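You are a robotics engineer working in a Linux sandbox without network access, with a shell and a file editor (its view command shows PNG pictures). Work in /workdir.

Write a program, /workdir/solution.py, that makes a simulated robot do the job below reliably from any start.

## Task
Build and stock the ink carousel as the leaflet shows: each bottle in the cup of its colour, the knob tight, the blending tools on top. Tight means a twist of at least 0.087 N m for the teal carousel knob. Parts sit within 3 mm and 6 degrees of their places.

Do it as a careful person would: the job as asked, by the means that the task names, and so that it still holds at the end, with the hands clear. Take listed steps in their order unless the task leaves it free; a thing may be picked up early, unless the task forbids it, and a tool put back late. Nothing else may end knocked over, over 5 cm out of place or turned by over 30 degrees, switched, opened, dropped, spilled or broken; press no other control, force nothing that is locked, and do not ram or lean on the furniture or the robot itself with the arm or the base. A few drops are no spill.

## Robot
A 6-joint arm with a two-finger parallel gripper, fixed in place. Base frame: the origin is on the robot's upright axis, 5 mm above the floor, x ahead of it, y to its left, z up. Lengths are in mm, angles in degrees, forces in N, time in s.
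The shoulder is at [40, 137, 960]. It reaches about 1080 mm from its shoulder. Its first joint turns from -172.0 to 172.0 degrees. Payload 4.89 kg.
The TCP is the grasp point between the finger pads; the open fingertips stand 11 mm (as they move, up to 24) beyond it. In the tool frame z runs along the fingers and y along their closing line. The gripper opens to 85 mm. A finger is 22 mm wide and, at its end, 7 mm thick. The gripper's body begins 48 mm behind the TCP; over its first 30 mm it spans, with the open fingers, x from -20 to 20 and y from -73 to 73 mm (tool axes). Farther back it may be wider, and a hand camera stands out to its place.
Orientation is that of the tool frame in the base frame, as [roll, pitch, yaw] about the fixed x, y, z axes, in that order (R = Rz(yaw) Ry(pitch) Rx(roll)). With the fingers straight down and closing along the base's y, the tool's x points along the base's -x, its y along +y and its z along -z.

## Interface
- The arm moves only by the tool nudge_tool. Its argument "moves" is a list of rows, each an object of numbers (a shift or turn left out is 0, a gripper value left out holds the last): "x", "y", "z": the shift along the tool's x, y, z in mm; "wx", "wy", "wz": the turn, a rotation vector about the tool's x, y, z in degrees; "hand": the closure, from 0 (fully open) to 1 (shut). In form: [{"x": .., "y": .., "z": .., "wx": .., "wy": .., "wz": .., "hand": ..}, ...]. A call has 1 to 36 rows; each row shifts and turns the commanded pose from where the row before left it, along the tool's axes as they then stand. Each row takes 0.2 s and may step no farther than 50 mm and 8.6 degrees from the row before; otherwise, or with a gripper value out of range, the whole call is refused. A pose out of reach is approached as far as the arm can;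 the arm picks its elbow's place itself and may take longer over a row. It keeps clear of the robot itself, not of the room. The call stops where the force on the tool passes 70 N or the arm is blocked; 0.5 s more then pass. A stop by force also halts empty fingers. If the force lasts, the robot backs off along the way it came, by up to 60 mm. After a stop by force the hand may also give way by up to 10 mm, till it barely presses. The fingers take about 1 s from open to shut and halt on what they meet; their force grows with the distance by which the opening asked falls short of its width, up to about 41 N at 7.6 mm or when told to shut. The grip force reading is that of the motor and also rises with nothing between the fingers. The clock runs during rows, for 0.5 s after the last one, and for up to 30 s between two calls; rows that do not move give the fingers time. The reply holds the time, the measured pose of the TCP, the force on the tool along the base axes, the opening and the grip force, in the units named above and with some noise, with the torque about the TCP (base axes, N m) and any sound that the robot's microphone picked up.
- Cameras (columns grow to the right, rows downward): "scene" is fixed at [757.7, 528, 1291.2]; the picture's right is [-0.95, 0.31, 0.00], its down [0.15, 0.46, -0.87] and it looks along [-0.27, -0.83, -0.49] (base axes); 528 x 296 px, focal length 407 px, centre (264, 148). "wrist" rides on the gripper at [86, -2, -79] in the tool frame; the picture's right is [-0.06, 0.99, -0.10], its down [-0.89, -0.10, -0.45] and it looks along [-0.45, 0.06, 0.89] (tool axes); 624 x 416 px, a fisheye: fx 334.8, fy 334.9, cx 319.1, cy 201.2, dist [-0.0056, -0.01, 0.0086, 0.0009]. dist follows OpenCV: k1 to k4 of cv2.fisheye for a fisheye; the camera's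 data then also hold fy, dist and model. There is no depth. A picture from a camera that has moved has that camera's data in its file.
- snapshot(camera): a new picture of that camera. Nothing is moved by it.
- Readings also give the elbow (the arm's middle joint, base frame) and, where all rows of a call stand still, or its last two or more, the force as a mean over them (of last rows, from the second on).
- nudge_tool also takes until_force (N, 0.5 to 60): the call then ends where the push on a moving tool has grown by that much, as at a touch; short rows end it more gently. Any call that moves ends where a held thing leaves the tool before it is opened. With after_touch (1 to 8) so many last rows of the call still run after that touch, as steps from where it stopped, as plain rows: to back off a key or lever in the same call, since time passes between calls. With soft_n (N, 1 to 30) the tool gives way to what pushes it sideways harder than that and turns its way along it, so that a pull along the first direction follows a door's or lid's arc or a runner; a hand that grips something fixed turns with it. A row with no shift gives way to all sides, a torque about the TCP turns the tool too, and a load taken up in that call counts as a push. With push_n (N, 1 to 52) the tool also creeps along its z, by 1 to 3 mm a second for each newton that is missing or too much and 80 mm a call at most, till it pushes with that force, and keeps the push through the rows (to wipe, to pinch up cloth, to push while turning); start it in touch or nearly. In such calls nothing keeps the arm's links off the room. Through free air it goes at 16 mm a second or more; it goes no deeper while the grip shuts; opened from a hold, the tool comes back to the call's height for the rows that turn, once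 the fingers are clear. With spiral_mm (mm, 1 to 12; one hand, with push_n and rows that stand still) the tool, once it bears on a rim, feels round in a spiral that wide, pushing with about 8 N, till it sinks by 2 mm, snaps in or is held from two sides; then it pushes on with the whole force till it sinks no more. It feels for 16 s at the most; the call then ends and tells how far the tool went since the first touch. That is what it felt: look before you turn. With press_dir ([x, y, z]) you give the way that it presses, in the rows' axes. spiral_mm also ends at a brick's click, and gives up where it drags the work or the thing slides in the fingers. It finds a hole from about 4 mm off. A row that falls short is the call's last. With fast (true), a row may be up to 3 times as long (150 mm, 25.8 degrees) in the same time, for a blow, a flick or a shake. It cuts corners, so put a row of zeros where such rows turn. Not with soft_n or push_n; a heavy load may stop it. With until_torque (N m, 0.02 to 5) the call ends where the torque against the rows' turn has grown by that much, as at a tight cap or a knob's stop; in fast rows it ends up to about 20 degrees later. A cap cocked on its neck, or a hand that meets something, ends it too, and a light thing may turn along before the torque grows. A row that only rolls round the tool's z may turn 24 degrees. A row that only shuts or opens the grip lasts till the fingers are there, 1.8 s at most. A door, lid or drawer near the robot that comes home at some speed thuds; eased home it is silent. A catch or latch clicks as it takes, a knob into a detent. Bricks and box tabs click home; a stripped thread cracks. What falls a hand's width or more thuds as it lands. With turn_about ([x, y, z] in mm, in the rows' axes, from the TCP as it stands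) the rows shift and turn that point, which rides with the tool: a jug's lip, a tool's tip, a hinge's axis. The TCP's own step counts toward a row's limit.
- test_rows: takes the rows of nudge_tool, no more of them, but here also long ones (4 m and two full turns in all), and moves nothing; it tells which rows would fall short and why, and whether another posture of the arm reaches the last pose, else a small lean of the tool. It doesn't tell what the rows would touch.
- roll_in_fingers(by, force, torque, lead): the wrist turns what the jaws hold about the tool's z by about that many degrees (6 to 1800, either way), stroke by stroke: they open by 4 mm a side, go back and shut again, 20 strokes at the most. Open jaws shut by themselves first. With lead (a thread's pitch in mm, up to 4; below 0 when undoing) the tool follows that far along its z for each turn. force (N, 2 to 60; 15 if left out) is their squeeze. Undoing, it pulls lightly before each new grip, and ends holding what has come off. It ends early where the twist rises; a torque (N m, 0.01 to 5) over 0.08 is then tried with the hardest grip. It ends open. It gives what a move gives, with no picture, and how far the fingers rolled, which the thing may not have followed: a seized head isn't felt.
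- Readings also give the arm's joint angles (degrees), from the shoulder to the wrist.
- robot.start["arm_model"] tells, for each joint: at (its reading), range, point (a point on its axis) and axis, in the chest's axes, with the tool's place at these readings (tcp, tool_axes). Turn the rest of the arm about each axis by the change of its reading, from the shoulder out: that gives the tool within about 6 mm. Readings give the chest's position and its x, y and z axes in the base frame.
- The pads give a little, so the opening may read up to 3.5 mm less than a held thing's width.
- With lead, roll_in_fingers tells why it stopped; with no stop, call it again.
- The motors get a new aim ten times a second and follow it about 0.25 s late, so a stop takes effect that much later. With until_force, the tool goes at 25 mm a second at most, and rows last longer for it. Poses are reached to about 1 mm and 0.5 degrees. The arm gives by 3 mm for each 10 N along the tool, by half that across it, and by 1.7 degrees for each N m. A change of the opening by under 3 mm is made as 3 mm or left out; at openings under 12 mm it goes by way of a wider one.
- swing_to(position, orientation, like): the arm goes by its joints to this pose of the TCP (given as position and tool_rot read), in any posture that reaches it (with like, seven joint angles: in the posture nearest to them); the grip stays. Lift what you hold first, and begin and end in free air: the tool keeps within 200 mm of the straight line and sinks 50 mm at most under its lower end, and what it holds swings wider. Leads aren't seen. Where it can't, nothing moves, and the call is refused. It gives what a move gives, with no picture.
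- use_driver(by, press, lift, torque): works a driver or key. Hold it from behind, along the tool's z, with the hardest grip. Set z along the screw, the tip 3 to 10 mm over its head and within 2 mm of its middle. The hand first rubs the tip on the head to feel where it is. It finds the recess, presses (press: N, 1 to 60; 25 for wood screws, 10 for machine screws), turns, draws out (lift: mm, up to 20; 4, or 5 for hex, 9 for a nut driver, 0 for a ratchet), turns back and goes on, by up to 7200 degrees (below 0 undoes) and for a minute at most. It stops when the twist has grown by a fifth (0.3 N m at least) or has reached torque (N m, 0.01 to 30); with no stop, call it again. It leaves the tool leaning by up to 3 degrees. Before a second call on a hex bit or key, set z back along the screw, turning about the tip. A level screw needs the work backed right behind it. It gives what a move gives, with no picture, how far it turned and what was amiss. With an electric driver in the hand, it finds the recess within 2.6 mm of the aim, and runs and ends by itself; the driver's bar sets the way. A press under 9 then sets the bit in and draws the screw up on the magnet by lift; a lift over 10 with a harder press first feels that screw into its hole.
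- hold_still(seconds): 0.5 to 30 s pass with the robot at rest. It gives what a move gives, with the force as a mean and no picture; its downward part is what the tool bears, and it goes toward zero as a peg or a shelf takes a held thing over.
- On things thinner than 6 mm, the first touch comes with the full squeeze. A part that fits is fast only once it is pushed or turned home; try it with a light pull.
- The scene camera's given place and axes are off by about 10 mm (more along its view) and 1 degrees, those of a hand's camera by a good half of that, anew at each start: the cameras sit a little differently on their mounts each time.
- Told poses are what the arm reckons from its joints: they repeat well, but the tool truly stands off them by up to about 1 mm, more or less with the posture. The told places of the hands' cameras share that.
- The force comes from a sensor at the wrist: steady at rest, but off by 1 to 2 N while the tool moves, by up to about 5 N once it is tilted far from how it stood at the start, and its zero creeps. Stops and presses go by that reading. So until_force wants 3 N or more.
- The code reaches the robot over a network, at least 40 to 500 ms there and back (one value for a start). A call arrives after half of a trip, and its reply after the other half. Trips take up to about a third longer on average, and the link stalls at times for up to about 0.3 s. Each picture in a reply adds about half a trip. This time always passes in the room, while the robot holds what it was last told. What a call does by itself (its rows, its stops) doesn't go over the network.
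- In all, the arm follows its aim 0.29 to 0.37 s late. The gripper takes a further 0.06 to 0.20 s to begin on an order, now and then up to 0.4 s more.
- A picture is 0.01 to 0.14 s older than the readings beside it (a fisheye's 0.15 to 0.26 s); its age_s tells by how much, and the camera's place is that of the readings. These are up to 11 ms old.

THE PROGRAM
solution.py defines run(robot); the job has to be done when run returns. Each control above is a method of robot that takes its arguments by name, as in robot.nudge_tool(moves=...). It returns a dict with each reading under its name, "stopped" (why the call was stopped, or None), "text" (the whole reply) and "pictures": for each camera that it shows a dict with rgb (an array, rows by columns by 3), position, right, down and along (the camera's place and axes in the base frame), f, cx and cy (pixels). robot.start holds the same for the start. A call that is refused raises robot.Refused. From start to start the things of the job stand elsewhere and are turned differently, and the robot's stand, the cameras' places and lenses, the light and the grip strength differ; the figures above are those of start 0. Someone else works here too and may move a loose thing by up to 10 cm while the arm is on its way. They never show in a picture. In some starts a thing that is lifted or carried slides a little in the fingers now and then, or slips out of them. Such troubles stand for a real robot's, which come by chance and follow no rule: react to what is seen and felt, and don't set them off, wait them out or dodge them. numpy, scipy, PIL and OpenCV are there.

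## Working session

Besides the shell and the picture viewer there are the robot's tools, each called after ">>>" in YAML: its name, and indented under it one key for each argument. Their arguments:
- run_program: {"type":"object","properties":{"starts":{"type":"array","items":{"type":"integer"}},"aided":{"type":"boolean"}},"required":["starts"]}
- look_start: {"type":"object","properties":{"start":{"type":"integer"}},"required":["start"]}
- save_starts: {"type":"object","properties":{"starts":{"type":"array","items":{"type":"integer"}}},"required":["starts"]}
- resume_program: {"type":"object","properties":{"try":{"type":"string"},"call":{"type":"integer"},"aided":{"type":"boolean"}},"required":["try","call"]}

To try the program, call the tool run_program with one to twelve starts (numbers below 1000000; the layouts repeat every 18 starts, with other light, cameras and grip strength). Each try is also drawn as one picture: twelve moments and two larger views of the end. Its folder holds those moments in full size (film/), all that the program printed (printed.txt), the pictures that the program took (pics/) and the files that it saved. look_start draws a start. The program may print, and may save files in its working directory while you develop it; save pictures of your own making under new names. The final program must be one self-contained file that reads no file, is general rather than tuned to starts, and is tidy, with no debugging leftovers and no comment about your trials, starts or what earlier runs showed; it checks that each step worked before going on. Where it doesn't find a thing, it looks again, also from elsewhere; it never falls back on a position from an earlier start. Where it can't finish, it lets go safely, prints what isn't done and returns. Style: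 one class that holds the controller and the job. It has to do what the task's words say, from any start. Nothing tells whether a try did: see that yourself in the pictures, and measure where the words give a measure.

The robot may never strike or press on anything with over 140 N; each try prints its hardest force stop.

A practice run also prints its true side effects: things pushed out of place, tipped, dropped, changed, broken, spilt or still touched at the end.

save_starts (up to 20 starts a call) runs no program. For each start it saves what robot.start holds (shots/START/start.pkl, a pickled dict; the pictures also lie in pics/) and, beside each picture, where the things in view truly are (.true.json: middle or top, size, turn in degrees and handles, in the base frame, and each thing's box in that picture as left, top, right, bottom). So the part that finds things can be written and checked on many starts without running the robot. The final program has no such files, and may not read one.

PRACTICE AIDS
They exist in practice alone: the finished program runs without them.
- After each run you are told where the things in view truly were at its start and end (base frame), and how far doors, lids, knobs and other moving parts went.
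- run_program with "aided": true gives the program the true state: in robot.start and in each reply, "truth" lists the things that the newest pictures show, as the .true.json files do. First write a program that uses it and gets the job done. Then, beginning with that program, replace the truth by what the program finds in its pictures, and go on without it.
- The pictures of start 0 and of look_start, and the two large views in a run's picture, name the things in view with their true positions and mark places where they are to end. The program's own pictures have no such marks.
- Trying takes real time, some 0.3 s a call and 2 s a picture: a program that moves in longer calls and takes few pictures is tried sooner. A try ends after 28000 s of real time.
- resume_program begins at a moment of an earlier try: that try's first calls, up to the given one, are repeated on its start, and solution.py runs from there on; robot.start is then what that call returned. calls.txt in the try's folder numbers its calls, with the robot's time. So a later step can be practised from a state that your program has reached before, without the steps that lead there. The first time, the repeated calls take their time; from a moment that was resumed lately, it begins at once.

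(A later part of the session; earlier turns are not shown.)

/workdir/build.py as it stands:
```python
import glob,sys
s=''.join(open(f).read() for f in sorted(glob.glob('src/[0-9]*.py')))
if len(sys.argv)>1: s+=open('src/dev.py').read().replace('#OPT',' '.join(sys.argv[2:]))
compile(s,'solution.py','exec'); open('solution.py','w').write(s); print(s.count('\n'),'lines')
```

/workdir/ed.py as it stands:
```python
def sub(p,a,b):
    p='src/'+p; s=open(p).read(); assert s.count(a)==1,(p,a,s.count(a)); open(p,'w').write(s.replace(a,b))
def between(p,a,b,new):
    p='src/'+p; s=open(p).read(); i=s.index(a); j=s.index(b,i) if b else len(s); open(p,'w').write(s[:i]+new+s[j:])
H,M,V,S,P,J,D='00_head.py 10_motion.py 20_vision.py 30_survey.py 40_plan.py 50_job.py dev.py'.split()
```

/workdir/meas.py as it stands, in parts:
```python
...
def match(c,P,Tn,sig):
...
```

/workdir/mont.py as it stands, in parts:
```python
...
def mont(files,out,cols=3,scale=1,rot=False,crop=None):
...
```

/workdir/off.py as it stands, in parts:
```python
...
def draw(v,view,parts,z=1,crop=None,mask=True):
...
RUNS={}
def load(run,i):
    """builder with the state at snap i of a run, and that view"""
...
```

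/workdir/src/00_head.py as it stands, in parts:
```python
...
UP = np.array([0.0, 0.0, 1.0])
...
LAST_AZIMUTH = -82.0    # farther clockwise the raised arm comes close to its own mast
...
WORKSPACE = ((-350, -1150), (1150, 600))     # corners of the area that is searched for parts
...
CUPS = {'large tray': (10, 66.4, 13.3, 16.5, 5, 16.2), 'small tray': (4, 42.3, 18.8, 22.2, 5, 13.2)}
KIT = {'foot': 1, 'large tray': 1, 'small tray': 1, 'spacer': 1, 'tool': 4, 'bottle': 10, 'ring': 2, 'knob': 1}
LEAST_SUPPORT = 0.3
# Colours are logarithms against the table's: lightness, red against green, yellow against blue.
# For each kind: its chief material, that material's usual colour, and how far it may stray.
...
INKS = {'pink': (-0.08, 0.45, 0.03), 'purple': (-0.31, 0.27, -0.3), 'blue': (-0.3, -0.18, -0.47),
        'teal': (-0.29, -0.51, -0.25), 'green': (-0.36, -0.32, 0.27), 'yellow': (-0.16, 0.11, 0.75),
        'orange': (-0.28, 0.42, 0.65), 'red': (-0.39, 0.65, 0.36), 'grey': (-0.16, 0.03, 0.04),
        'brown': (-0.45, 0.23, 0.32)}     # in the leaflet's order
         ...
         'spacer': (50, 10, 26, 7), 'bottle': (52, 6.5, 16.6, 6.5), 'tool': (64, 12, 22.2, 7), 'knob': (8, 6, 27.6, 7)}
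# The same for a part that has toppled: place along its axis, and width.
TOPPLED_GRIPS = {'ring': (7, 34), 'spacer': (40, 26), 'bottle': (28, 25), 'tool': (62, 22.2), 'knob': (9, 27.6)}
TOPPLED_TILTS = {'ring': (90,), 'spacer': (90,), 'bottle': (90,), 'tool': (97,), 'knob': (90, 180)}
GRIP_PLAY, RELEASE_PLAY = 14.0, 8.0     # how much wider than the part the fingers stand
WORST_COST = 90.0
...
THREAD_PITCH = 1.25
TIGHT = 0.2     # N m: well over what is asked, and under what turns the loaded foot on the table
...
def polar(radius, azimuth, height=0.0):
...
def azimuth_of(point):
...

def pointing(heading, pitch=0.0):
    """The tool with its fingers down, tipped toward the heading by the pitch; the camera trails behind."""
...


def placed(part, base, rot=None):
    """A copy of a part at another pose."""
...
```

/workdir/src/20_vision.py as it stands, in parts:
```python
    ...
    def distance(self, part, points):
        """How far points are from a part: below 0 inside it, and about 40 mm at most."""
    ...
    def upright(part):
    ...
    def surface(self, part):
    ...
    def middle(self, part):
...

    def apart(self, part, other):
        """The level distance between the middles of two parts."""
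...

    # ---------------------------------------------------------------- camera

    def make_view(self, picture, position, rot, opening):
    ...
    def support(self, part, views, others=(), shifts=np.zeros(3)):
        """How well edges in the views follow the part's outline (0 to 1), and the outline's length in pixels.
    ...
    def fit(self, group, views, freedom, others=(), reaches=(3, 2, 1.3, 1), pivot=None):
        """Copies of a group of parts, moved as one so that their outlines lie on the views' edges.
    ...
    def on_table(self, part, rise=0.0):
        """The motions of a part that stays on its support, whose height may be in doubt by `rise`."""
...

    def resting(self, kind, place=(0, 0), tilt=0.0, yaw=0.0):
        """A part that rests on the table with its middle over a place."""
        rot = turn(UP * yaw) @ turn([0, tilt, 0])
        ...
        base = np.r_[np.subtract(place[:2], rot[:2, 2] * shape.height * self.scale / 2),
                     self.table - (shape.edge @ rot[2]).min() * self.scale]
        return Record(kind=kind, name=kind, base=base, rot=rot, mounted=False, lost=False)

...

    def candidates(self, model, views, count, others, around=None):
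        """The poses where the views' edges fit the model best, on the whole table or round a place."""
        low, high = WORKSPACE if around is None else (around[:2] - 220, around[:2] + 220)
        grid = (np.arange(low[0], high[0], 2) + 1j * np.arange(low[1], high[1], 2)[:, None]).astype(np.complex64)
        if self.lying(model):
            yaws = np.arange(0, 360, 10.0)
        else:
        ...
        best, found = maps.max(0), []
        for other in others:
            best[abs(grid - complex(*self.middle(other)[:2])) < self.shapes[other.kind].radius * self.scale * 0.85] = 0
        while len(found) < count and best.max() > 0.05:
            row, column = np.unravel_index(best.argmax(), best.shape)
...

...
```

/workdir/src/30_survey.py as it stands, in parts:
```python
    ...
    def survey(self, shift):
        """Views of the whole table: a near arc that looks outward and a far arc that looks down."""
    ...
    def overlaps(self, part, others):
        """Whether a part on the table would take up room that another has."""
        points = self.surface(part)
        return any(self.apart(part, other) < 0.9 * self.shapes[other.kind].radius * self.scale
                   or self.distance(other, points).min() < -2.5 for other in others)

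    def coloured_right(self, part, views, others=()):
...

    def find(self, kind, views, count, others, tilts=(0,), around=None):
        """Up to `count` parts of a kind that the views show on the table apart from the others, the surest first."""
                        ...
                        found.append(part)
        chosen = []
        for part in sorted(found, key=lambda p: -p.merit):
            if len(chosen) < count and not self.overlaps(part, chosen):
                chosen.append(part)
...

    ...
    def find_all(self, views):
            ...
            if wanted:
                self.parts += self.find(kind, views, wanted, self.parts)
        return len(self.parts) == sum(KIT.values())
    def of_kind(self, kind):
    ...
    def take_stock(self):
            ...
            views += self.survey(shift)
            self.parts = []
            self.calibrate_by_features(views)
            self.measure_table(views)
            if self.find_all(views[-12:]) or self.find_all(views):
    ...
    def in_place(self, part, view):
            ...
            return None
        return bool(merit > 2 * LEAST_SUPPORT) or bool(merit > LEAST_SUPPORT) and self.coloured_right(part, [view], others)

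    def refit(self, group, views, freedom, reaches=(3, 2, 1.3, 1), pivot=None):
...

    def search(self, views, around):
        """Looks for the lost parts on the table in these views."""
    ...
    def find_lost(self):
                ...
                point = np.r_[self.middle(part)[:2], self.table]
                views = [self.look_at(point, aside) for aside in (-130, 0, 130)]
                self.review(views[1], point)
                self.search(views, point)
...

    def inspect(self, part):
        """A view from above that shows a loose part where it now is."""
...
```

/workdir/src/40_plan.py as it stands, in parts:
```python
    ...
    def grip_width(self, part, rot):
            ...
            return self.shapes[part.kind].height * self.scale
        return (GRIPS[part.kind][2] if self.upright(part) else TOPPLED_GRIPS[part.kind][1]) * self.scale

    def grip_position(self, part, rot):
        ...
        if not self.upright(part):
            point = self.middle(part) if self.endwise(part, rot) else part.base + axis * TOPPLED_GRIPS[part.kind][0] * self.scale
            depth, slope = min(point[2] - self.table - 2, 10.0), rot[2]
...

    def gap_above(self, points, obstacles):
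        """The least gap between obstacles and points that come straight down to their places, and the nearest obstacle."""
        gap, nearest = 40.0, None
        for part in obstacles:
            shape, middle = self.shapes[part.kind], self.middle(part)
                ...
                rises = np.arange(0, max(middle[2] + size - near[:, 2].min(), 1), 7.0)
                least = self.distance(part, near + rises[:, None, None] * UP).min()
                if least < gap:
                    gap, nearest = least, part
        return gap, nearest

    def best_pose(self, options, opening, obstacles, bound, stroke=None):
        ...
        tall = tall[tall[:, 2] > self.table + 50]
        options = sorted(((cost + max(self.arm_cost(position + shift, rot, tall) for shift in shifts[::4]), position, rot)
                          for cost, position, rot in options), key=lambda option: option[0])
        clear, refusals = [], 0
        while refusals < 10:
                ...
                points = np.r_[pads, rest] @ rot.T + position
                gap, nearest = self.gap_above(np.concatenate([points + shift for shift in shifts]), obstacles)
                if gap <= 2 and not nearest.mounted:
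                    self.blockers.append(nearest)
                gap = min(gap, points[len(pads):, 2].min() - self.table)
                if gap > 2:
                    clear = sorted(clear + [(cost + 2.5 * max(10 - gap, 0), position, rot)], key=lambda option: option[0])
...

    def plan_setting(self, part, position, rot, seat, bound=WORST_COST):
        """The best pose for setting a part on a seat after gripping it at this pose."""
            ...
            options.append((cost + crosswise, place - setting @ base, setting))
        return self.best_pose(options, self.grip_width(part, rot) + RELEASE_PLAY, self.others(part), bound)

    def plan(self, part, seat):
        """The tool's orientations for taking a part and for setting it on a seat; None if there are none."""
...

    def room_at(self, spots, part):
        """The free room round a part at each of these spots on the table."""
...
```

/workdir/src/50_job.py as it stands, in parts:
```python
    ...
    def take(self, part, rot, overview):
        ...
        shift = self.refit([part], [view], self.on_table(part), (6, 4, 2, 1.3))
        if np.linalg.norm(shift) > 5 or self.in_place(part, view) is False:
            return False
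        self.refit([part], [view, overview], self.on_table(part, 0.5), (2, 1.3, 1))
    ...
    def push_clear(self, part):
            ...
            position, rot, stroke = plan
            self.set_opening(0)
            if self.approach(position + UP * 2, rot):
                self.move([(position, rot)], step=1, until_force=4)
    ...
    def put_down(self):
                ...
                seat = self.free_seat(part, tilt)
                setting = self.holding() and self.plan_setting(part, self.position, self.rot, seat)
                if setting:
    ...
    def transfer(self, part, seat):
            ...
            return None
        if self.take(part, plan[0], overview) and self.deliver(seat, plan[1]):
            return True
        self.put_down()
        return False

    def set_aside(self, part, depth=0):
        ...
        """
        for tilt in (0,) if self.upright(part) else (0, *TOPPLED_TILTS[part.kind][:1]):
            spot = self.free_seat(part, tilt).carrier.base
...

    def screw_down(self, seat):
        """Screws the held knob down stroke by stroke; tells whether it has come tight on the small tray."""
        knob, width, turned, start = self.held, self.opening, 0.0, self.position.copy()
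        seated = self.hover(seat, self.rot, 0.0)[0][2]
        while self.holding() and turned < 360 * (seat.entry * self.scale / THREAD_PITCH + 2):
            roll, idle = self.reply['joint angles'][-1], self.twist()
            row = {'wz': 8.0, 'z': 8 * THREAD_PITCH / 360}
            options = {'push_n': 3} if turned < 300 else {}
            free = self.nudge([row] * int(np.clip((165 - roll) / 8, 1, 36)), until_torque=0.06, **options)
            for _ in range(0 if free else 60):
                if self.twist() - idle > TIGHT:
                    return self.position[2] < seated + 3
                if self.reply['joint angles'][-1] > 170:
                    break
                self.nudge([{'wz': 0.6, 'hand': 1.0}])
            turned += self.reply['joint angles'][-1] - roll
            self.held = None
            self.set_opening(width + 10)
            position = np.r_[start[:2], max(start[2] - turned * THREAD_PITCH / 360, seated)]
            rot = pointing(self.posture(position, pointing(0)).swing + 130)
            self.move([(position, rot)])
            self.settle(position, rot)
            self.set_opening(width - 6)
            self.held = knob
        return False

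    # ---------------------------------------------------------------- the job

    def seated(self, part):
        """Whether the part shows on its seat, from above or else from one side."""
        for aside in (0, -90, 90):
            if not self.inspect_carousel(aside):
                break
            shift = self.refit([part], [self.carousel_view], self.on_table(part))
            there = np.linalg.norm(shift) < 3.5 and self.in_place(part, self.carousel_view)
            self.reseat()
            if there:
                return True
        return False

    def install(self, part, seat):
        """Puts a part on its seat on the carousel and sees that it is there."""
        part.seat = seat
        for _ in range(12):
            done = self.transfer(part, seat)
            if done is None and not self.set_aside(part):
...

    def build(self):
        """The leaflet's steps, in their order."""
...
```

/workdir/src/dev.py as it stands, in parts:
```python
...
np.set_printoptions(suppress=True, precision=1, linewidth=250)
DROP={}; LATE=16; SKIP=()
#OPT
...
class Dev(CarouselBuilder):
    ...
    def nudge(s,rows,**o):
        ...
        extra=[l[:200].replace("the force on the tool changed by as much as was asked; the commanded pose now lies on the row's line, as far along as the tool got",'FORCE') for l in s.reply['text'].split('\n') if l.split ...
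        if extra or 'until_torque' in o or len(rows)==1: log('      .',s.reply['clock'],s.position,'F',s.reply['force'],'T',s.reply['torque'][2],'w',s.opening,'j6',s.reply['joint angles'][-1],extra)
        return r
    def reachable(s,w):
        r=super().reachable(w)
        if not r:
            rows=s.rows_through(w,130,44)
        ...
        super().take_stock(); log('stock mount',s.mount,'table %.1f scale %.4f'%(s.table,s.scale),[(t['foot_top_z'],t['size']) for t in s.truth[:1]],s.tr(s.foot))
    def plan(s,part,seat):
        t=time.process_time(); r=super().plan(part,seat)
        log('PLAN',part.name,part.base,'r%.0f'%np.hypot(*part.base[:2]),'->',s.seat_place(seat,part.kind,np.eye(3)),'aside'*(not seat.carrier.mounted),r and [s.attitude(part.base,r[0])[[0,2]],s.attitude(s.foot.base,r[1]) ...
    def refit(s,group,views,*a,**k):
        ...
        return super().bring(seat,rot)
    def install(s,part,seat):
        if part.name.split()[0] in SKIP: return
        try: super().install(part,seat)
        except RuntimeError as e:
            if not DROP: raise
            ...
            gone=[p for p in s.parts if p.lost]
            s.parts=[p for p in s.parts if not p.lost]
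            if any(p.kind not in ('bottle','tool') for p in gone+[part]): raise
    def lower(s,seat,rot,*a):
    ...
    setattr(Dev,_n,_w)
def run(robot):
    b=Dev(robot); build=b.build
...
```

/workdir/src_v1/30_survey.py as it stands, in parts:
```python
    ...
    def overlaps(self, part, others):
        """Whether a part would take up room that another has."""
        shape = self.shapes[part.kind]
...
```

View /workdir/v/a.png

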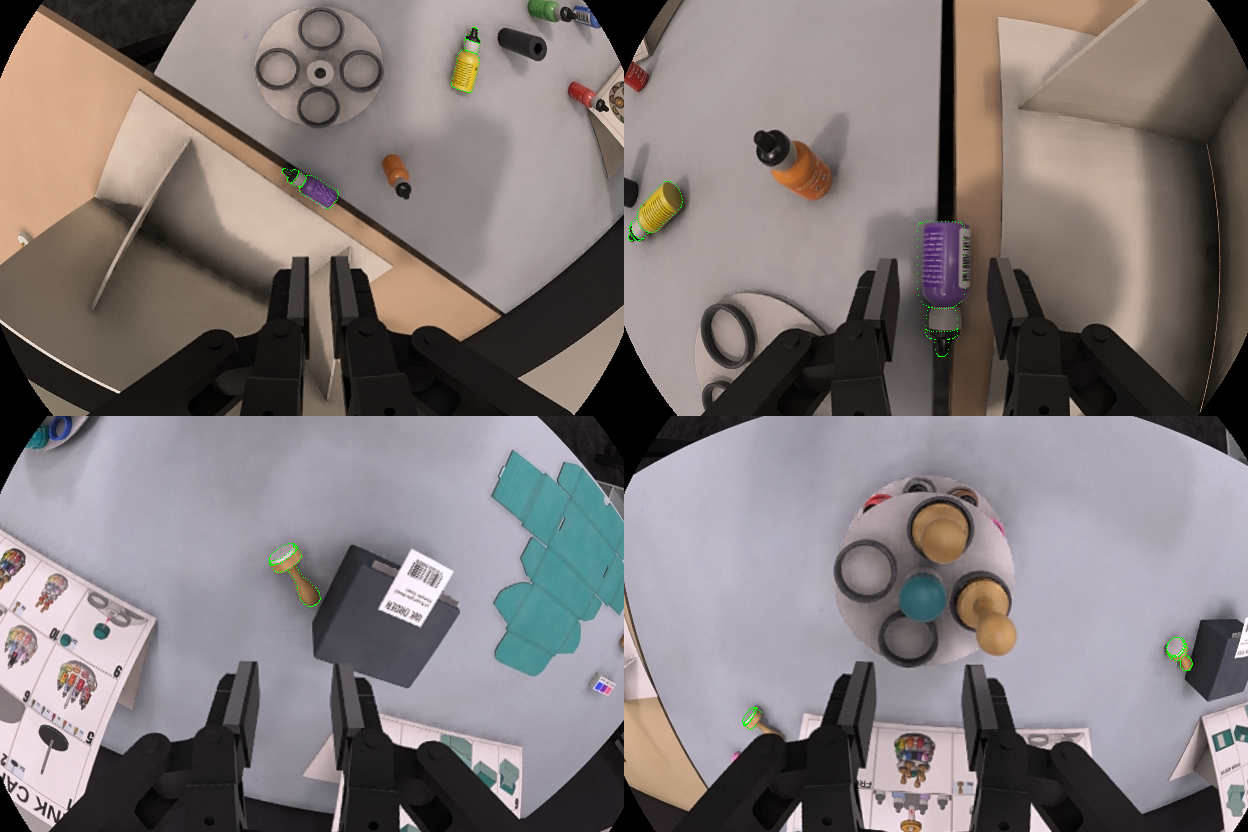

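```bash
cd /workdir && cp -r src src_v2 && python - <<'E'
import glob,re,collections,numpy as np
S=collections.defaultdict(list)
for f in glob.glob('runs/01[89]_start*/log.txt')+glob.glob('runs/020_start*/log.txt'):
    for l in open(f):
        m=re.match(r'\s+refit (seated|track_carousel) (.*?) (\d) \[.*?\] sup (\S+) (\d+)',l)
        if m: S[m.group(1),m.group(2).split()[-1] if 'bottle' in l else m.group(2),m.group(3)].append((float(m.group(4)),float(m.group(5))))
np.set_printoptions(suppress=True,precision=2)
for k in sorted(S): a=np.array(S[k]); print(k,len(a),np.percentile(a[:,0],[0,5,50]),np.percentile(a[:,1],[0,5,50]))
E
for r in 10 7 15; do grep -n "GAVE UP\|LOST" runs/020_start$r/log.txt | grep -B1 "GAVE UP" | cut -c1-170; done
```

```text
('seated', 'bottle', '1') 73 [0.57 0.63 0.69] [166. 179. 213.]
('seated', 'knob', '1') 4 [0.63 0.63 0.66] [169.   170.65 184.5 ]
('seated', 'large tray', '1') 8 [0.73 0.73 0.74] [3520.  3522.8 3742.5]
('seated', 'ring', '1') 15 [0.08 0.09 0.8 ] [175.  177.1 205. ]
('seated', 'small tray', '1') 4 [0.74 0.74 0.77] [3082.   3110.05 3333.  ]
('seated', 'spacer', '1') 5 [0.72 0.72 0.75] [224.  227.4 242. ]
('seated', 'tool', '1') 14 [0.58 0.59 0.65] [230.   241.05 280.  ]
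('track_carousel', 'foot', '1') 48 [-0.01  0.75  0.79] [623.   634.05 684.5 ]
('track_carousel', 'foot', '2') 100 [-0.01  0.    0.51] [  0.    0.  105.5]
('track_carousel', 'large tray', '1') 385 [0.58 0.63 0.69] [2247.  2529.8 3172. ]
('track_carousel', 'large tray', '2') 191 [0.37 0.59 0.69] [1804.  2433.5 3370. ]
('track_carousel', 'small tray', '1') 117 [0.53 0.73 0.77] [1901. 2011. 2365.]
('track_carousel', 'small tray', '2') 54 [0.43 0.52 0.72] [ 442.   1213.15 2174.5 ]
146:  LOST [('yellow bottle', 'err [-17.4 -14.5 194.2] tilt 91')] pic 103
147:NOTE GAVE UP the yellow bottle is not to be found pic 130
270:  LOST [('ring', 'err [-19.6 -21.7  89.4] tilt 180')] pic 184
271:NOTE GAVE UP the ring is not to be found pic 211
324:  LOST [('spacer', 'err [618.6 669.3 -49.1] tilt 0')] pic 254
325:NOTE GAVE UP the spacer is not to be found pic 281
```

```bash
cd /workdir && cat > e1.py <<'E'
from ed import *
sub(H,"LEAST_SUPPORT = 0.3\n","""# The heights at which something that falls on the foot or a tray comes to rest.
LEDGES = {'foot': (13,), 'large tray': (5, 15), 'small tray': (5, 12)}
# How well edges must follow an outline: for a part that is expected there, and for one that is searched for.
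LEAST_SUPPORT = 0.3
SURE_SUPPORT = {kind: 0.36 if kind in ('bottle', 'tool') else 0.46 for kind in KIT}
""")
sub(V,'''    def resting(self, kind, place=(0, 0), tilt=0.0, yaw=0.0):
        """A part that rests on the table with its middle over a place."""''','''    def resting(self, kind, place=(0, 0), tilt=0.0, yaw=0.0, rise=0.0):
        """A part that rests on the table, or on a ledge `rise` above it, with its middle over a place."""''')
sub(V,"self.table - (shape.edge @ rot[2]).min() * self.scale]","self.table + rise - (shape.edge @ rot[2]).min() * self.scale]")
sub(V,'''    def apart(self, part, other):''','''    def rise(self, part):
        """How far a part's lowest point is above the table."""
        return self.surface(part)[:, 2].min() - self.table

    def apart(self, part, other):''')
sub(V,'''    def candidates(self, model, views, count, others, around=None):
        """The poses where the views' edges fit the model best, on the whole table or round a place."""
        low, high = WORKSPACE if around is None else (around[:2] - 220, around[:2] + 220)
        grid = (np.arange(low[0], high[0], 2) + 1j * np.arange(low[1], high[1], 2)[:, None]).astype(np.complex64)
''','''    def candidates(self, model, views, count, others, area=WORKSPACE):
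        """The poses within an area where the views' edges fit the model best."""
        low, high = area
        grid = (np.arange(low[0], high[0], 2) + 1j * np.arange(low[1], high[1], 2)[:, None]).astype(np.complex64)
''')
sub(V,'''        for other in others:
            best[abs(grid - complex(*self.middle(other)[:2])) < self.shapes[other.kind].radius * self.scale * 0.85] = 0
''','''        for other in others:
            best[abs(grid - complex(*self.middle(other)[:2])) < self.footprint(other, model)] = 0
''')
sub(V,'''    # ---------------------------------------------------------------- camera
''','''    def footprint(self, part, other):
        """The radius round a part that the middle of another can't be in, if both rest at one height."""
        return 0.87 * self.shapes[part.kind].radius * self.scale * (abs(self.rise(part) - self.rise(other)) < 3)

    # ---------------------------------------------------------------- camera
''')
sub(H,'''def pointing(''','''def around(point, reach=220.0):
    """The corners of a square round a point."""
    return point[:2] - reach, point[:2] + reach


def pointing(''')
sub(S,'''        """Whether a part on the table would take up room that another has."""''','''        """Whether a part would take up room that another has."""''')
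sub(S,"self.apart(part, other) < 0.9 * self.shapes[other.kind].radius * self.scale\n","self.apart(part, other) < self.footprint(other, part)\n")
between(S,"    def find(self","        chosen = []",'''    def find(self, models, views, count, others, area=WORKSPACE):
        """Up to `count` parts that the views show resting like the models, apart from the others; the surest first."""
        found = []
        for model in models:
            freedom = self.on_table(model) if self.rise(model) < 2 else np.diag([4.0, 4, 3, 8, 8, 4])
            for guess in self.candidates(model, views, count + 8, others, area):
                showing = self.showing(guess, views)
                if showing and (self.rise(model) > 2 or not self.overlaps(guess, others)):
                    part = self.fit([guess], showing, freedom, others, reaches=(2, 1.3, 1))[0]
                    part.merit = self.support(part, showing, others)[0]
                    if part.merit > SURE_SUPPORT[part.kind] and self.coloured_right(part, showing, others):
                        found.append(part)
''')
sub(S,"not self.overlaps(part, chosen):","not self.overlaps(part, [*others, *chosen]):")
sub(S,"self.find(kind, views, wanted, self.parts)","self.find([self.resting(kind)], views, wanted, self.parts)")
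sub(S,"        return bool(merit > 2 * LEAST_SUPPORT) or bool(merit > LEAST_SUPPORT) and self.coloured_right(part, [view], others)\n",
"""        if merit < SURE_SUPPORT[part.kind] - 0.05:
            return False
        return bool(merit > 2 * LEAST_SUPPORT) or self.coloured_right(part, [view], others)
""")
between(S,"    def search(self","    def inspect(self",'''    def search(self, views, area=WORKSPACE, rises=(0,)):
        """Looks for the lost parts in these views, standing or toppled, at these heights above the table."""
        for kind in KIT:
            lost = sum(part.lost for part in self.of_kind(kind))
            if lost:
                models = [self.resting(kind, tilt=tilt, rise=rise)
                          for tilt in (0, *TOPPLED_TILTS.get(kind, ())) for rise in rises]
                for found in self.find(models, views, lost + 1, self.others(), area):
                    self.recognise(found, views)

    def look_round(self, point):
        return [self.look_at(point, aside) for aside in (-130, 0, 130)]

    def lost_parts(self):
        return [part for part in self.parts if part.lost]

    def find_lost(self):
        """Finds lost parts again: round where they were, on top of the trays and the foot, then on the whole table."""
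        for part in self.parts:
            if part.lost:
                point = np.r_[self.middle(part)[:2], self.table]
                views = self.look_round(point)
                self.review(views[1], point)
                self.search(views, around(point))
        for shift in (0, 14):
            for carrier in self.others():
                if carrier.kind in LEDGES and any(self.apart(part, carrier) < 250 + 50 * shift for part in self.lost_parts()):
                    self.search(self.look_round(carrier.base), around(carrier.base, self.shapes[carrier.kind].radius),
                                self.rise(carrier) + np.multiply(LEDGES[carrier.kind], self.scale))
            if self.lost_parts():
                self.search(self.survey(shift))
        for part in self.lost_parts():
            raise RuntimeError('the %s is not to be found' % part.name)

''')
sub(S,'''        views = [self.look_at(point, aside) for aside in (-130, 0, 130)]
        for found in self.candidates(placed(top, UP * top.base[2], np.eye(3)), views, 1, (), point):''','''        model = placed(top, UP * top.base[2], np.eye(3))
        for found in self.candidates(model, self.look_round(point), 1, (), around(point)):''')
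E
python e1.py; cat > t14.py <<'E'
from off import *
ims=[]
for run,i in (('020_start10',103),('020_start7',184),('020_start15',254)):
    v,view,c=load(run,i+1)
    V=[load(run,k)[1] for k in range(i-3,i+16)]
    V=sorted(V,key=lambda w:np.linalg.norm((w.eye-v.foot.base)[:2]))
    print([np.round(np.linalg.norm((w.eye-v.foot.base)[:2])) for w in V])
    V=[V[0]]+[w for w in V if np.linalg.norm(w.eye-V[0].eye)>100][:2]
    L=v.lost_parts(); print([p.name for p in L]); car=v.top_tray(); t=time.time()
    v.search(V,around(car.base,85),v.rise(car)+np.multiply(LEDGES[car.kind],v.scale))
    print([(p.lost,v.middle(p),p.rot[:,2],v.support(p,V,v.others(p))) for p in L],time.time()-t,[(t['name'],t['centre'],t['tilt']) for t in load(run,i)[2]['truth'] if L[0].name.split()[0] in t['name']])
    ims+=[draw(v,w,[car]+L,2,100,mask=False) for w in V]
mont(ims,'v/a.png',3)
E
python t14.py
```

```text
[np.float64(34.0), np.float64(46.0), np.float64(47.0), np.float64(58.0), np.float64(64.0), np.float64(122.0), np.float64(127.0), np.float64(134.0), np.float64(178.0), np.float64(186.0), np.float64(233.0), np.float64(250.0), np.float64(259.0), np.float64(309.0), np.float64(368.0), np.float64(398.0), np.float64(410.0), np.float64(505.0), np.float64(560.0)]
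['yellow bottle']
[(False, array([ 409.83, -564.85,  777.47]), array([ 0.17, -0.98,  0.01]), (np.float64(0.2265262928881736), np.float64(701.9244143108077)))] 6.517452955245972 [('sealed yellow ink bottle', [410.0, -565.0, 778.0], 91)]
[np.float64(68.0), np.float64(68.0), np.float64(68.0), np.float64(113.0), np.float64(114.0), np.float64(146.0), np.float64(148.0), np.float64(166.0), np.float64(166.0), np.float64(184.0), np.float64(248.0), np.float64(264.0), np.float64(281.0), np.float64(308.0), np.float64(409.0), np.float64(410.0), np.float64(429.0), np.float64(561.0), np.float64(604.0)]
['ring']
[(False, array([ 394.61, -559.35,  778.82]), array([ 0.03, -0.02,  1.  ]), (np.float64(0.7290891327690631), np.float64(567.2426295720433)))] 5.398228645324707 [('brass glide ring', [394.0, -559.0, 780.0], 180), ('brass glide ring', [374.0, -580.0, 767.0], 0)]
[np.float64(142.0), np.float64(166.0), np.float64(214.0), np.float64(251.0), np.float64(251.0), np.float64(273.0), np.float64(274.0), np.float64(362.0), np.float64(448.0), np.float64(448.0), np.float64(449.0), np.float64(470.0), np.float64(608.0), np.float64(647.0), np.float64(648.0), np.float64(682.0), np.float64(760.0), np.float64(760.0), np.float64(834.0)]
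['spacer']
[(False, array([ 434.85, -510.95,  805.85]), array([-0.  , -0.01,  1.  ]), (np.float64(0.7406873096100155), np.float64(475.82609798241555)))] 5.6781721115112305 [('black spacer tube', [435.0, -511.0, 805.0], 0)]
```

View /workdir/v/a.png

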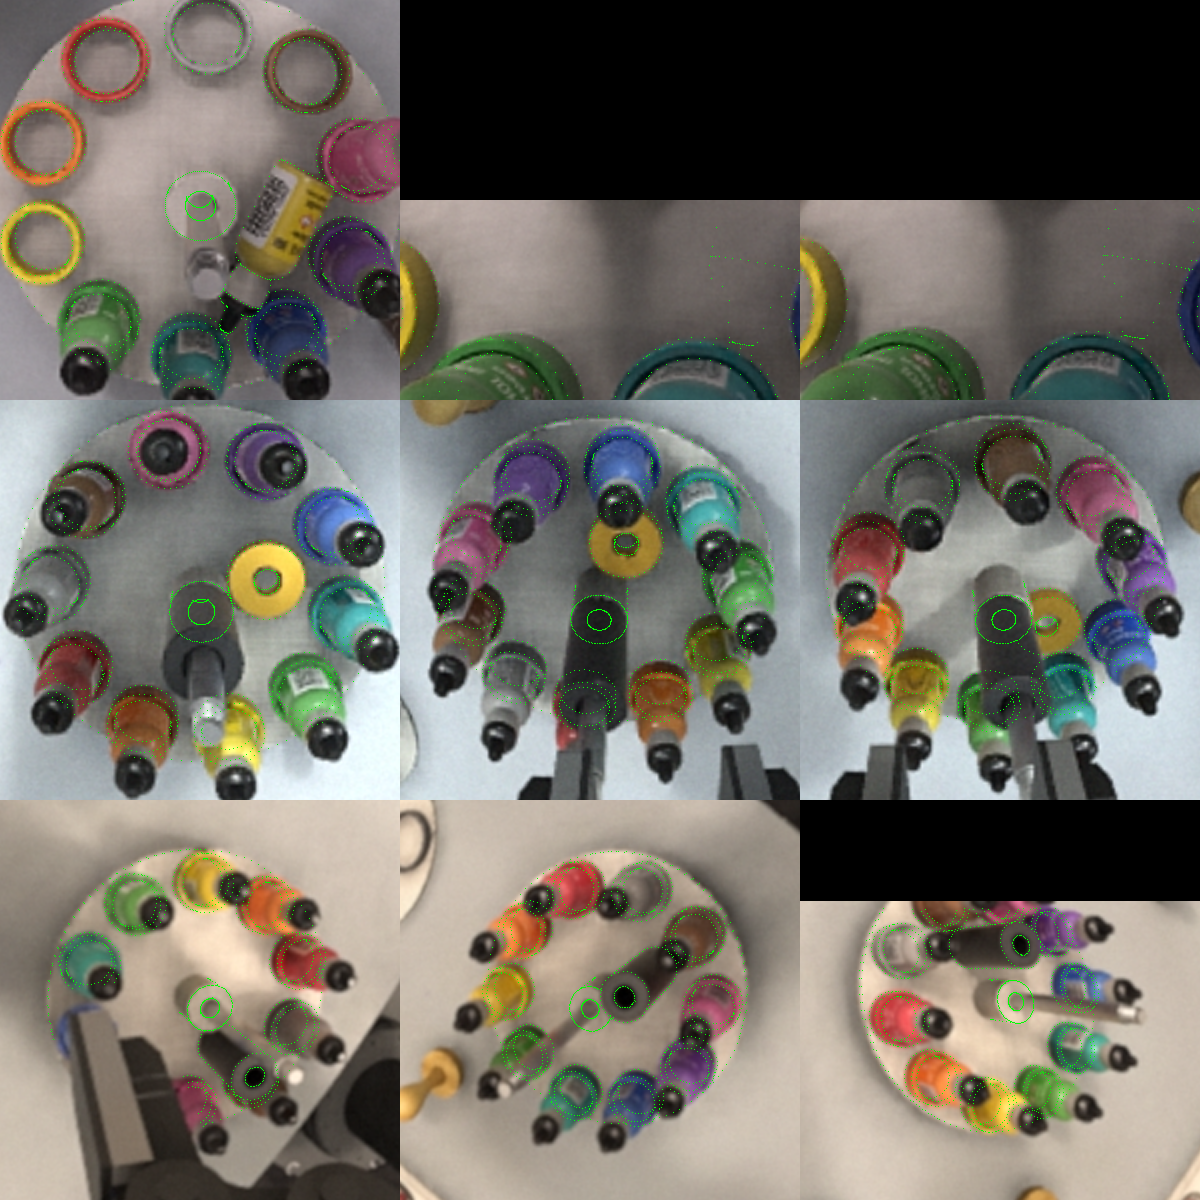

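```bash
cd /workdir && cat >> t14.py <<'E'
E
sed -i 's|^    ims+=.*|    v.reachable=lambda w:True; p=L[0]; print("gap",v.gap_above(v.surface(p)+UP*6,v.others(p))[0]); print([(lambda r:r and [v.attitude(p.base,x) for x in r])(v.plan(p,s)) for s in (p.seat,v.free_seat(p),v.free_seat(p,90))])|; /^mont/d; /print(\[np.round/d' t14.py; python t14.py
```

```text
['yellow bottle']
[(False, array([ 409.83, -564.85,  777.47]), array([ 0.17, -0.98,  0.01]), (np.float64(0.2265262928881736), np.float64(701.9244143108077)))] 6.307265043258667 [('sealed yellow ink bottle', [410.0, -565.0, 778.0], 91)]
gap 1.7595288451654187Traceback (most recent call last):
  File "/workdir/t14.py", line 11, in <module>
    v.reachable=lambda w:True; p=L[0]; print("gap",v.gap_above(v.surface(p)+UP*6,v.others(p))[0]); print([(lambda r:r and [v.attitude(p.base,x) for x in r])(v.plan(p,s)) for s in (p.seat,v.free_seat(p),v.free_seat(p,90))])
                                                                                                                                                                                           ~~~~~~~~~~~^^^
  File "<string>", line 1157, in free_seat
AttributeError: 'CarouselBuilder' object has no attribute 'work_area'
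```

```bash
cd /workdir && cat >> off.py <<'E'
def areas(v,run):
    places=[p.base[:2] for p in load(run,14)[0].parts]
    v.work_area=ConvexHull(places).equations
    v.open_area=ConvexHull(places + [polar(350, azimuth_of(p) + a)[:2] for p in places for a in (-40, 40)]).equations
    v.reachable=lambda w:True; v.failed=[]
E
sed -i 's|v.reachable=lambda w:True;|areas(v,run);|' t14.py; python t14.py
```

```text
['yellow bottle']
[(False, array([ 409.83, -564.85,  777.47]), array([ 0.17, -0.98,  0.01]), (np.float64(0.2265262928881736), np.float64(701.9244143108077)))] 6.692241430282593 [('sealed yellow ink bottle', [410.0, -565.0, 778.0], 91)]
gap 1.7595288451654187
[None, None, None]
['ring']
[(False, array([ 394.61, -559.35,  778.82]), array([ 0.03, -0.02,  1.  ]), (np.float64(0.7290891327690631), np.float64(567.2426295720433)))] 5.269183158874512 [('brass glide ring', [394.0, -559.0, 780.0], 180), ('brass glide ring', [374.0, -580.0, 767.0], 0)]
gap -0.48257384213968874
[None, None, None]
['spacer']
[(False, array([ 434.85, -510.95,  805.85]), array([-0.  , -0.01,  1.  ]), (np.float64(0.7406873096100155), np.float64(475.82609798241555)))] 5.257940769195557 [('black spacer tube', [435.0, -511.0, 805.0], 0)]
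gap 2.6092973054601813
[[array([-90.  ,  -0.  , -26.69]), array([-63.,   0., -27.])], [array([-98.99,   0.05, -14.7 ]), array([-54.,   0., -15.])], None]
```

```bash
cd /workdir && cat > e2.py <<'E'
from ed import *
sub(H,'''# The same for a part that has toppled: place along its axis, and width.
TOPPLED_GRIPS = {'ring': (7, 34), 'spacer': (40, 26), 'bottle': (28, 25), 'tool': (62, 22.2), 'knob': (9, 27.6)}
''','''# Where a part that has toppled may be gripped, the best place first: distance along its axis, and width.
TOPPLED_GRIPS = {'ring': [(7, 34)], 'spacer': [(40, 26), (22, 26)], 'bottle': [(28, 25), (52, 16.6), (10, 25)],
                 'tool': [(62, 22.2), (9, 35.2)], 'knob': [(9, 27.6)]}
''')
sub(M,"        self.parts = []\n","        self.parts = []\n        self.failures = []          # tool poses at which a grip or a push came to nothing\n")
sub(P,"TOPPLED_GRIPS[part.kind][1])","part.grip[1])")
sub(P,"TOPPLED_GRIPS[part.kind][0] *","part.grip[0] *")
between(P,"    def gap_above","        for part in obstacles",'''    def gap_above(self, points, obstacles):
        """The least gap between obstacles and points that come straight down to their places."""
        gap = 40.0
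''')
sub(P,'''                least = self.distance(part, near + rises[:, None, None] * UP).min()
                if least < gap:
                    gap, nearest = least, part
        return gap, nearest
''','''                gap = min(gap, self.distance(part, near + rises[:, None, None] * UP).min())
        return gap

    def failed_at(self, position, rot):
        """How often much the same pose has come to nothing."""
        return sum(np.linalg.norm(position - spot) < 15 and np.trace(rot.T @ attitude) > 2.8
                   for spot, attitude in self.failures)
''')
sub(P,'''        options = sorted(((cost + max(self.arm_cost(position + shift, rot, tall) for shift in shifts[::4]), position, rot)
''','''        options = sorted(((cost + max(self.arm_cost(position + shift, rot, tall) for shift in shifts[::4])
                           + 30 * self.failed_at(position, rot), position, rot)
''')
sub(P,'''                gap, nearest = self.gap_above(np.concatenate([points + shift for shift in shifts]), obstacles)
                if gap <= 2 and not nearest.mounted:
                    self.blockers.append(nearest)
                gap = min(gap, points[len(pads):, 2].min() - self.table)
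''','''                gap = min(self.gap_above(np.concatenate([points + shift for shift in shifts]), obstacles),
                          points[len(pads):, 2].min() - self.table)
''')
sub(P,"def plan_setting(self, part, position, rot, seat, bound=WORST_COST)","def plan_setting(self, part, position, rot, seat, obstacles, bound=WORST_COST)")
sub(P,"RELEASE_PLAY, self.others(part), bound)","RELEASE_PLAY, obstacles, bound)")
between(P,"    def plan(self","    def room_at",'''    def plan(self, part, seat, ignored=()):
        """The tool's orientations for taking a part and for setting it on a seat; None if there are none."""
        best, bound, obstacles = None, WORST_COST, self.others(part, *ignored)
        if self.gap_above(self.surface(part) + UP * 6, obstacles) < -1.5:
            return None
        for part.grip in [None] if self.upright(part) else TOPPLED_GRIPS[part.kind]:
            for rots in self.grips(part):
                options = [(0.0, self.grip_position(part, rot), rot) for rot in rots]
                setting = self.plan_setting(part, *options[0][1:], seat, obstacles, bound)
                taking = setting and self.best_pose(options, self.grip_width(part, rots[0]) + GRIP_PLAY, obstacles,
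                                                    bound - setting.cost)
                if taking:
                    best, bound = (taking.rot, setting.rot), taking.cost + setting.cost
            if best:
                break
        return best

    def blocker(self, part, seats):
        """A neighbour that has to go before the part can be taken to one of the seats; None if that doesn't help."""
        gaps = [(self.apart(other, part) - self.shapes[other.kind].radius, other) for other in self.others(part)
                if not other.mounted or other.kind in ('bottle', 'tool')]
        near = [other for gap, other in sorted(gaps, key=lambda pair: pair[0])[:7] if gap < 120]
        for count, other in enumerate(near, 1):
            if any(self.plan(part, seat, near[:count]) for seat in seats):
                return other
        return None

''')
sub(J,"        if np.linalg.norm(shift) > 5 or self.in_place(part, view) is False:\n","""        merit, length = self.support(part, [view], self.others(part))
        if np.linalg.norm(shift) > 5 or length > 100 and merit < LEAST_SUPPORT:
""")
sub(J,'''            self.set_opening(0)
''','''            self.failures.append((position, rot))
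            self.set_opening(0)
''')
sub(J,"self.plan_setting(part, self.position, self.rot, seat)","self.plan_setting(part, self.position, self.rot, seat, self.others(part))")
sub(J,'''        if self.take(part, plan[0], overview) and self.deliver(seat, plan[1]):
            return True
        self.put_down()
''','''        taking, setting = plan
        grip = self.grip_position(part, taking)
        if not self.take(part, taking, overview):
            self.failures.append((grip, taking))
        elif self.deliver(seat, setting):
            return True
        self.put_down()
''')
between(J,"        for tilt in (0,) if self.upright(part)","    # ----",'''        tilts = (0,) if self.upright(part) else (0, TOPPLED_TILTS[part.kind][0])
        mounted, part.mounted = part.mounted, False
        for tilt in tilts:
            spot = self.free_seat(part, tilt).carrier.base
            self.review(self.look_at(spot), spot)
            self.find_lost()
            if self.transfer(part, self.free_seat(part, tilt)) is not None:
                return True
        part.mounted = mounted
        blocker = depth < 2 and self.blocker(part, [self.free_seat(part, tilt) for tilt in tilts])
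        if blocker and self.set_aside(blocker, depth + 1):
            return True
        return self.rise(part) < 3 and self.push_clear(part)

''')
between(J,"    def screw_down","    # ----",'''    def screw_down(self, seat):
        """Screws the held knob down stroke by stroke; tells whether it has come tight on the small tray.

        A knob that binds higher up is unscrewed again.
        """
        knob, width, turned, centre = self.held, self.opening, 0.0, self.position[:2]
        start, end = knob.base[2], self.seat_place(seat)[2]
        while self.holding() and turned < 360 * (seat.entry * self.scale / THREAD_PITCH + 2):
            roll, idle = self.reply['joint angles'][-1], self.twist()
            row = {'wz': 8.0, 'z': 8 * THREAD_PITCH / 360}
            options = {'push_n': 3} if turned < 300 else {}
            free = self.nudge([row] * int(np.clip((165 - roll) / 8, 1, 36)), until_torque=0.06, **options)
            tight = not free and self.tighten(idle)
            turned += self.reply['joint angles'][-1] - roll
            if tight and knob.base[2] < end + 3:
                print('The knob is tight at %.2f N m.' % (self.twist() - idle))
                return True
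            if tight:
                self.read(self.robot.roll_in_fingers(by=-min(turned + 360, 1800), force=40, lead=-THREAD_PITCH))
                self.set_opening(width - 6)
                return False
            self.held = None
            self.set_opening(width + 10)
            knob.base, knob.rot = np.r_[centre, max(start - turned * THREAD_PITCH / 360, end)], np.eye(3)
            rot = pointing(self.posture(knob.base, pointing(0)).swing + 130)
            self.move([(self.grip_position(knob, rot), rot)])
            self.settle(self.grip_position(knob, rot), rot)
            self.set_opening(width - 6)
            self.hold(knob)
        return False

    def tighten(self, idle):
        """Turns on in small steps with the hardest grip; tells whether the twist has come to be tight."""
        for _ in range(60):
            if self.twist() - idle > TIGHT or self.reply['joint angles'][-1] > 170:
                break
            self.nudge([{'wz': 0.6, 'hand': 1.0}])
        return self.twist() - idle > TIGHT

''')
sub(J,'''    def install(self, part, seat):
        """Puts a part on its seat on the carousel and sees that it is there."""
        part.seat = seat
        for _ in range(12):
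''','''    def install(self, part):
        """Puts a part on its seat on the carousel and sees that it is there."""
        seat = part.seat
        if part.kind == 'large tray':
            self.make_room()
        for _ in range(12):
''')
between(J,"    def build(self","def run(robot)",'''    def check_stock(self):
        """Looks the carousel over from three sides; a bottle or tool that has left its cup counts as lost."""
        views = self.look_round(self.middle(self.foot))
        for tray in self.carousel():
            if tray.kind in CUPS:
                self.track_carousel(views, tray)
        for part in self.carousel():
            if part is not self.foot and part.seat.carrier is self.top_tray():
                verdicts = [self.in_place(part, view) for view in views]
                if False in verdicts and True not in verdicts:
                    part.mounted, part.lost = False, True

    def build_tier(self, steps):
        """Puts the parts on their seats in order, till a last look finds them all there."""
        for part, part.seat in steps:
            self.install(part)
        for _ in range(3):
            self.check_stock()
            missing = [part for part, _ in steps if not part.mounted]
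            if not missing:
                return
            for part in missing:
                self.install(part)
        raise RuntimeError('parts do not stay in their cups')

    def build(self):
        """The leaflet's steps, in their order."""
        self.take_stock()
        (large,), (small,), (spacer,), (knob,) = map(self.of_kind, ('large tray', 'small tray', 'spacer', 'knob'))
        rings = sorted(self.of_kind('ring'), key=lambda ring: self.apart(ring, self.foot))
        bottles = {bottle.ink: bottle for bottle in self.of_kind('bottle')}
        self.inspect_carousel()
        self.build_tier([(rings[0], self.on_post(16)), (large, self.on_post(24.7)),
                         *[(bottles[ink], self.in_cup(large, large.cups.index(ink))) for ink in INKS],
                         (spacer, self.on_post(61)), (rings[1], self.on_post(123))])
        self.build_tier([(small, self.on_post(132)), (knob, self.on_post(160, most_pitch=5)),
                         *[(tool, self.in_cup(small, index)) for index, tool in enumerate(self.of_kind('tool'))]])

    def stand_back(self):
        """Sets down what the hand still holds and takes it well clear of everything."""
        if self.carousel():
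            self.put_down()
            azimuth = max(azimuth_of(self.position), LAST_AZIMUTH + 20)
            height = self.clear_height() + 120
            way = [(np.r_[self.position[:2], max(self.position[2], height - 60)], self.rot),
                   (polar(520, azimuth, height), pointing(azimuth))]
            if self.reachable(way):
                self.move(way)

    def run(self):
        for action in (self.build, self.stand_back):
            try:
                action()
            except (RuntimeError, ValueError, self.robot.Refused) as trouble:
                print('Stopped:', trouble)
        missing = [part.name for part in self.parts if not part.mounted]
        if not self.carousel():
            print('Not done: nothing has been built.')
        elif missing:
            print('Not done, still to be put in place:', ', '.join(missing))
        else:
            print('The carousel is built and stocked.')


''')
sub(D,'''    def install(s,part,seat):
        if part.name.split()[0] in SKIP: return
        try: super().install(part,seat)
''','''    def build_tier(s,steps):
        super().build_tier([x for x in steps if x[0].name.split()[0] not in SKIP])
    def check_stock(s):
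        super().check_stock(); log('stock check',[p.name for p in s.lost_parts()])
    def blocker(s,part,seats):
        t=time.process_time(); s.quiet=True; r=super().blocker(part,seats); s.quiet=False; log('NOTE blocker',r and r.name,'%.0fs'%(time.process_time()-t)); return r
    quiet=False
    def tighten(s,idle):
        r=super().tighten(idle); log('NOTE tighten',r,'%.2f'%(s.twist()-idle),'above %.1f'%(s.held.base-s.seat_place(s.held.seat))[2]); return r
    def install(s,part):
        try: super().install(part)
''')
sub(D,"            s.parts=[p for p in s.parts if not p.lost]\n","            s.parts=[p for p in s.parts if not p.lost and p is not part]\n            for p in gone+[part]: p.mounted=True\n")
sub(D,'''    def plan(s,part,seat):
        t=time.process_time(); r=super().plan(part,seat)
''','''    def plan(s,part,seat,*a):
        t=time.process_time(); r=super().plan(part,seat,*a)
        if s.quiet: return r
''')
E
python e2.py; sed -i 's|print("gap",v.gap_above(v.surface(p)+UP\*6,v.others(p))\[0\]);|t=time.time(); b=v.blocker(p,[v.free_seat(p,t) for t in ((0,) if v.upright(p) else (0,90))]); print(b and b.name,time.time()-t);|' t14.py; python t14.py
cat > t15.py <<'E'
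from off import *
import collections
S=collections.defaultdict(list)
for d in sorted(glob.glob('runs/019_start*')):
    if not os.path.exists(d+'/log.pkl'): continue
    run=d[5:]; load(run,0); L=RUNS[run][0]
    for i in range(13,len(L)-1,3):
        if L[i]['by']!='look_from': continue
        _,view,c=load(run,i); v=load(run,i+1)[0]
        for p in v.others(*v.carousel()):
            if np.linalg.norm((p.base-view.eye)[:2])<330 and v.showing(p,[view]):
                v.refit([p],[view],v.on_table(p)); r=v.in_place(p,view)
                if r is not None: S[p.kind].append((v.support(p,[view],v.others(p))[0],r))
    RUNS.clear()
for k in S: a=np.array(S[k]); print(k,len(a),int((a[:,1]==0).sum()),np.sort(a[:,0])[:8])
E
time python t15.py
```

```text
['yellow bottle']
[(False, array([ 409.83, -564.85,  777.47]), array([ 0.17, -0.98,  0.01]), (np.float64(0.2265262928881736), np.float64(701.9244143108077)))] 6.550572633743286 [('sealed yellow ink bottle', [410.0, -565.0, 778.0], 91)]
tool 245 0 [0.41 0.42 0.44 0.45 0.45 0.45 0.46 0.47]
bottle 315 1 [0.25 0.46 0.47 0.47 0.49 0.49 0.51 0.51]
foot 1 0 [0.74]
large tray 15 0 [0.64 0.66 0.72 0.73 0.73 0.74 0.74 0.76]
small tray 45 0 [0.68 0.73 0.75 0.76 0.76 0.76 0.77 0.77]
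spacer 38 1 [0.28 0.68 0.73 0.75 0.76 0.77 0.78 0.78]
knob 69 0 [0.73 0.73 0.74 0.74 0.75 0.76 0.76 0.77]
ring 55 0 [0.63 0.69 0.71 0.71 0.72 0.72 0.72 0.72]Traceback (most recent call last):
  File "/workdir/t14.py", line 11, in <module>
    areas(v,run); p=L[0]; t=time.time(); b=v.blocker(p,[v.free_seat(p,t) for t in ((0,) if v.upright(p) else (0,90))]); print(b and b.name,time.time()-t); print([(lambda r:r and [v.attitude(p.base,x) for x in r])(v.plan(p,s)) for s in (p.seat,v.free_seat(p),v.free_seat(p,90))])
                                           ~~~~~~~~~^^^^^^^^^^^^^^^^^^^^^^^^^^^^^^^^^^^^^^^^^^^^^^^^^^^^^^^^^^^^^^^^^^
  File "<string>", line 1122, in blocker
  File "<string>", line 1122, in <genexpr>
  File "<string>", line 1107, in plan
  File "<string>", line 1097, in plan_setting
  File "<string>", line 1058, in best_pose
  File "<string>", line 1059, in <genexpr>
  File "<string>", line 1047, in failed_at
AttributeError: 'CarouselBuilder' object has no attribute 'failures'

real	0m24.318s
user	0m23.921s
sys	0m0.481s
```

```bash
cd /workdir && sed -i 's/v.failed=\[\]/v.failures=[]/' off.py && python t14.py | grep -v "^\[(False"
```

```text
['yellow bottle']
None 25.22684931755066
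[None, None, None]
['ring']
None 13.126543998718262
[None, None, None]
['spacer']
brown bottle 0.997978925704956
[[array([-90.  ,  -0.  , -26.69]), array([-63.,   0., -27.])], [array([-98.99,   0.05, -14.7 ]), array([-54.,   0., -15.])], None]
```

```bash
cd /workdir && python - <<'E'
from ed import *
sub(D,"DROP={}; LATE=16; SKIP=()","DROP={}; LATE=16; SKIP=(); JAM=0")
sub(D,"s.reply['joint angles'][-1],extra)\n","s.reply['joint angles'][-1],extra)\n        if 'until_torque' in o:\n            s.strokes+=1\n            if s.strokes==JAM: return False\n")
sub(D,"    quiet=False\n    def tighten(s,idle):\n","    quiet=False; strokes=0\n    def tighten(s,idle):\n        if s.strokes==JAM: log('NOTE jam'); return True\n")
sub(D,"    def check_stock(s):","    def read(s,r):\n        super().read(r)\n        if 'rolled' in r.get('text',''): log('NOTE roll',[l[:300] for l in r['text'].split('\\n') if l.split(':')[0] not in SK],s.position,s.opening)\n    def check_stock(s):")
E
python build.py dev "DROP={'large tray':1,'small tray':1}; JAM=2; SKIP=('purple','blue','teal','green','yellow','orange','red','grey','brown','tool')"
```

```text
1668 lines
```

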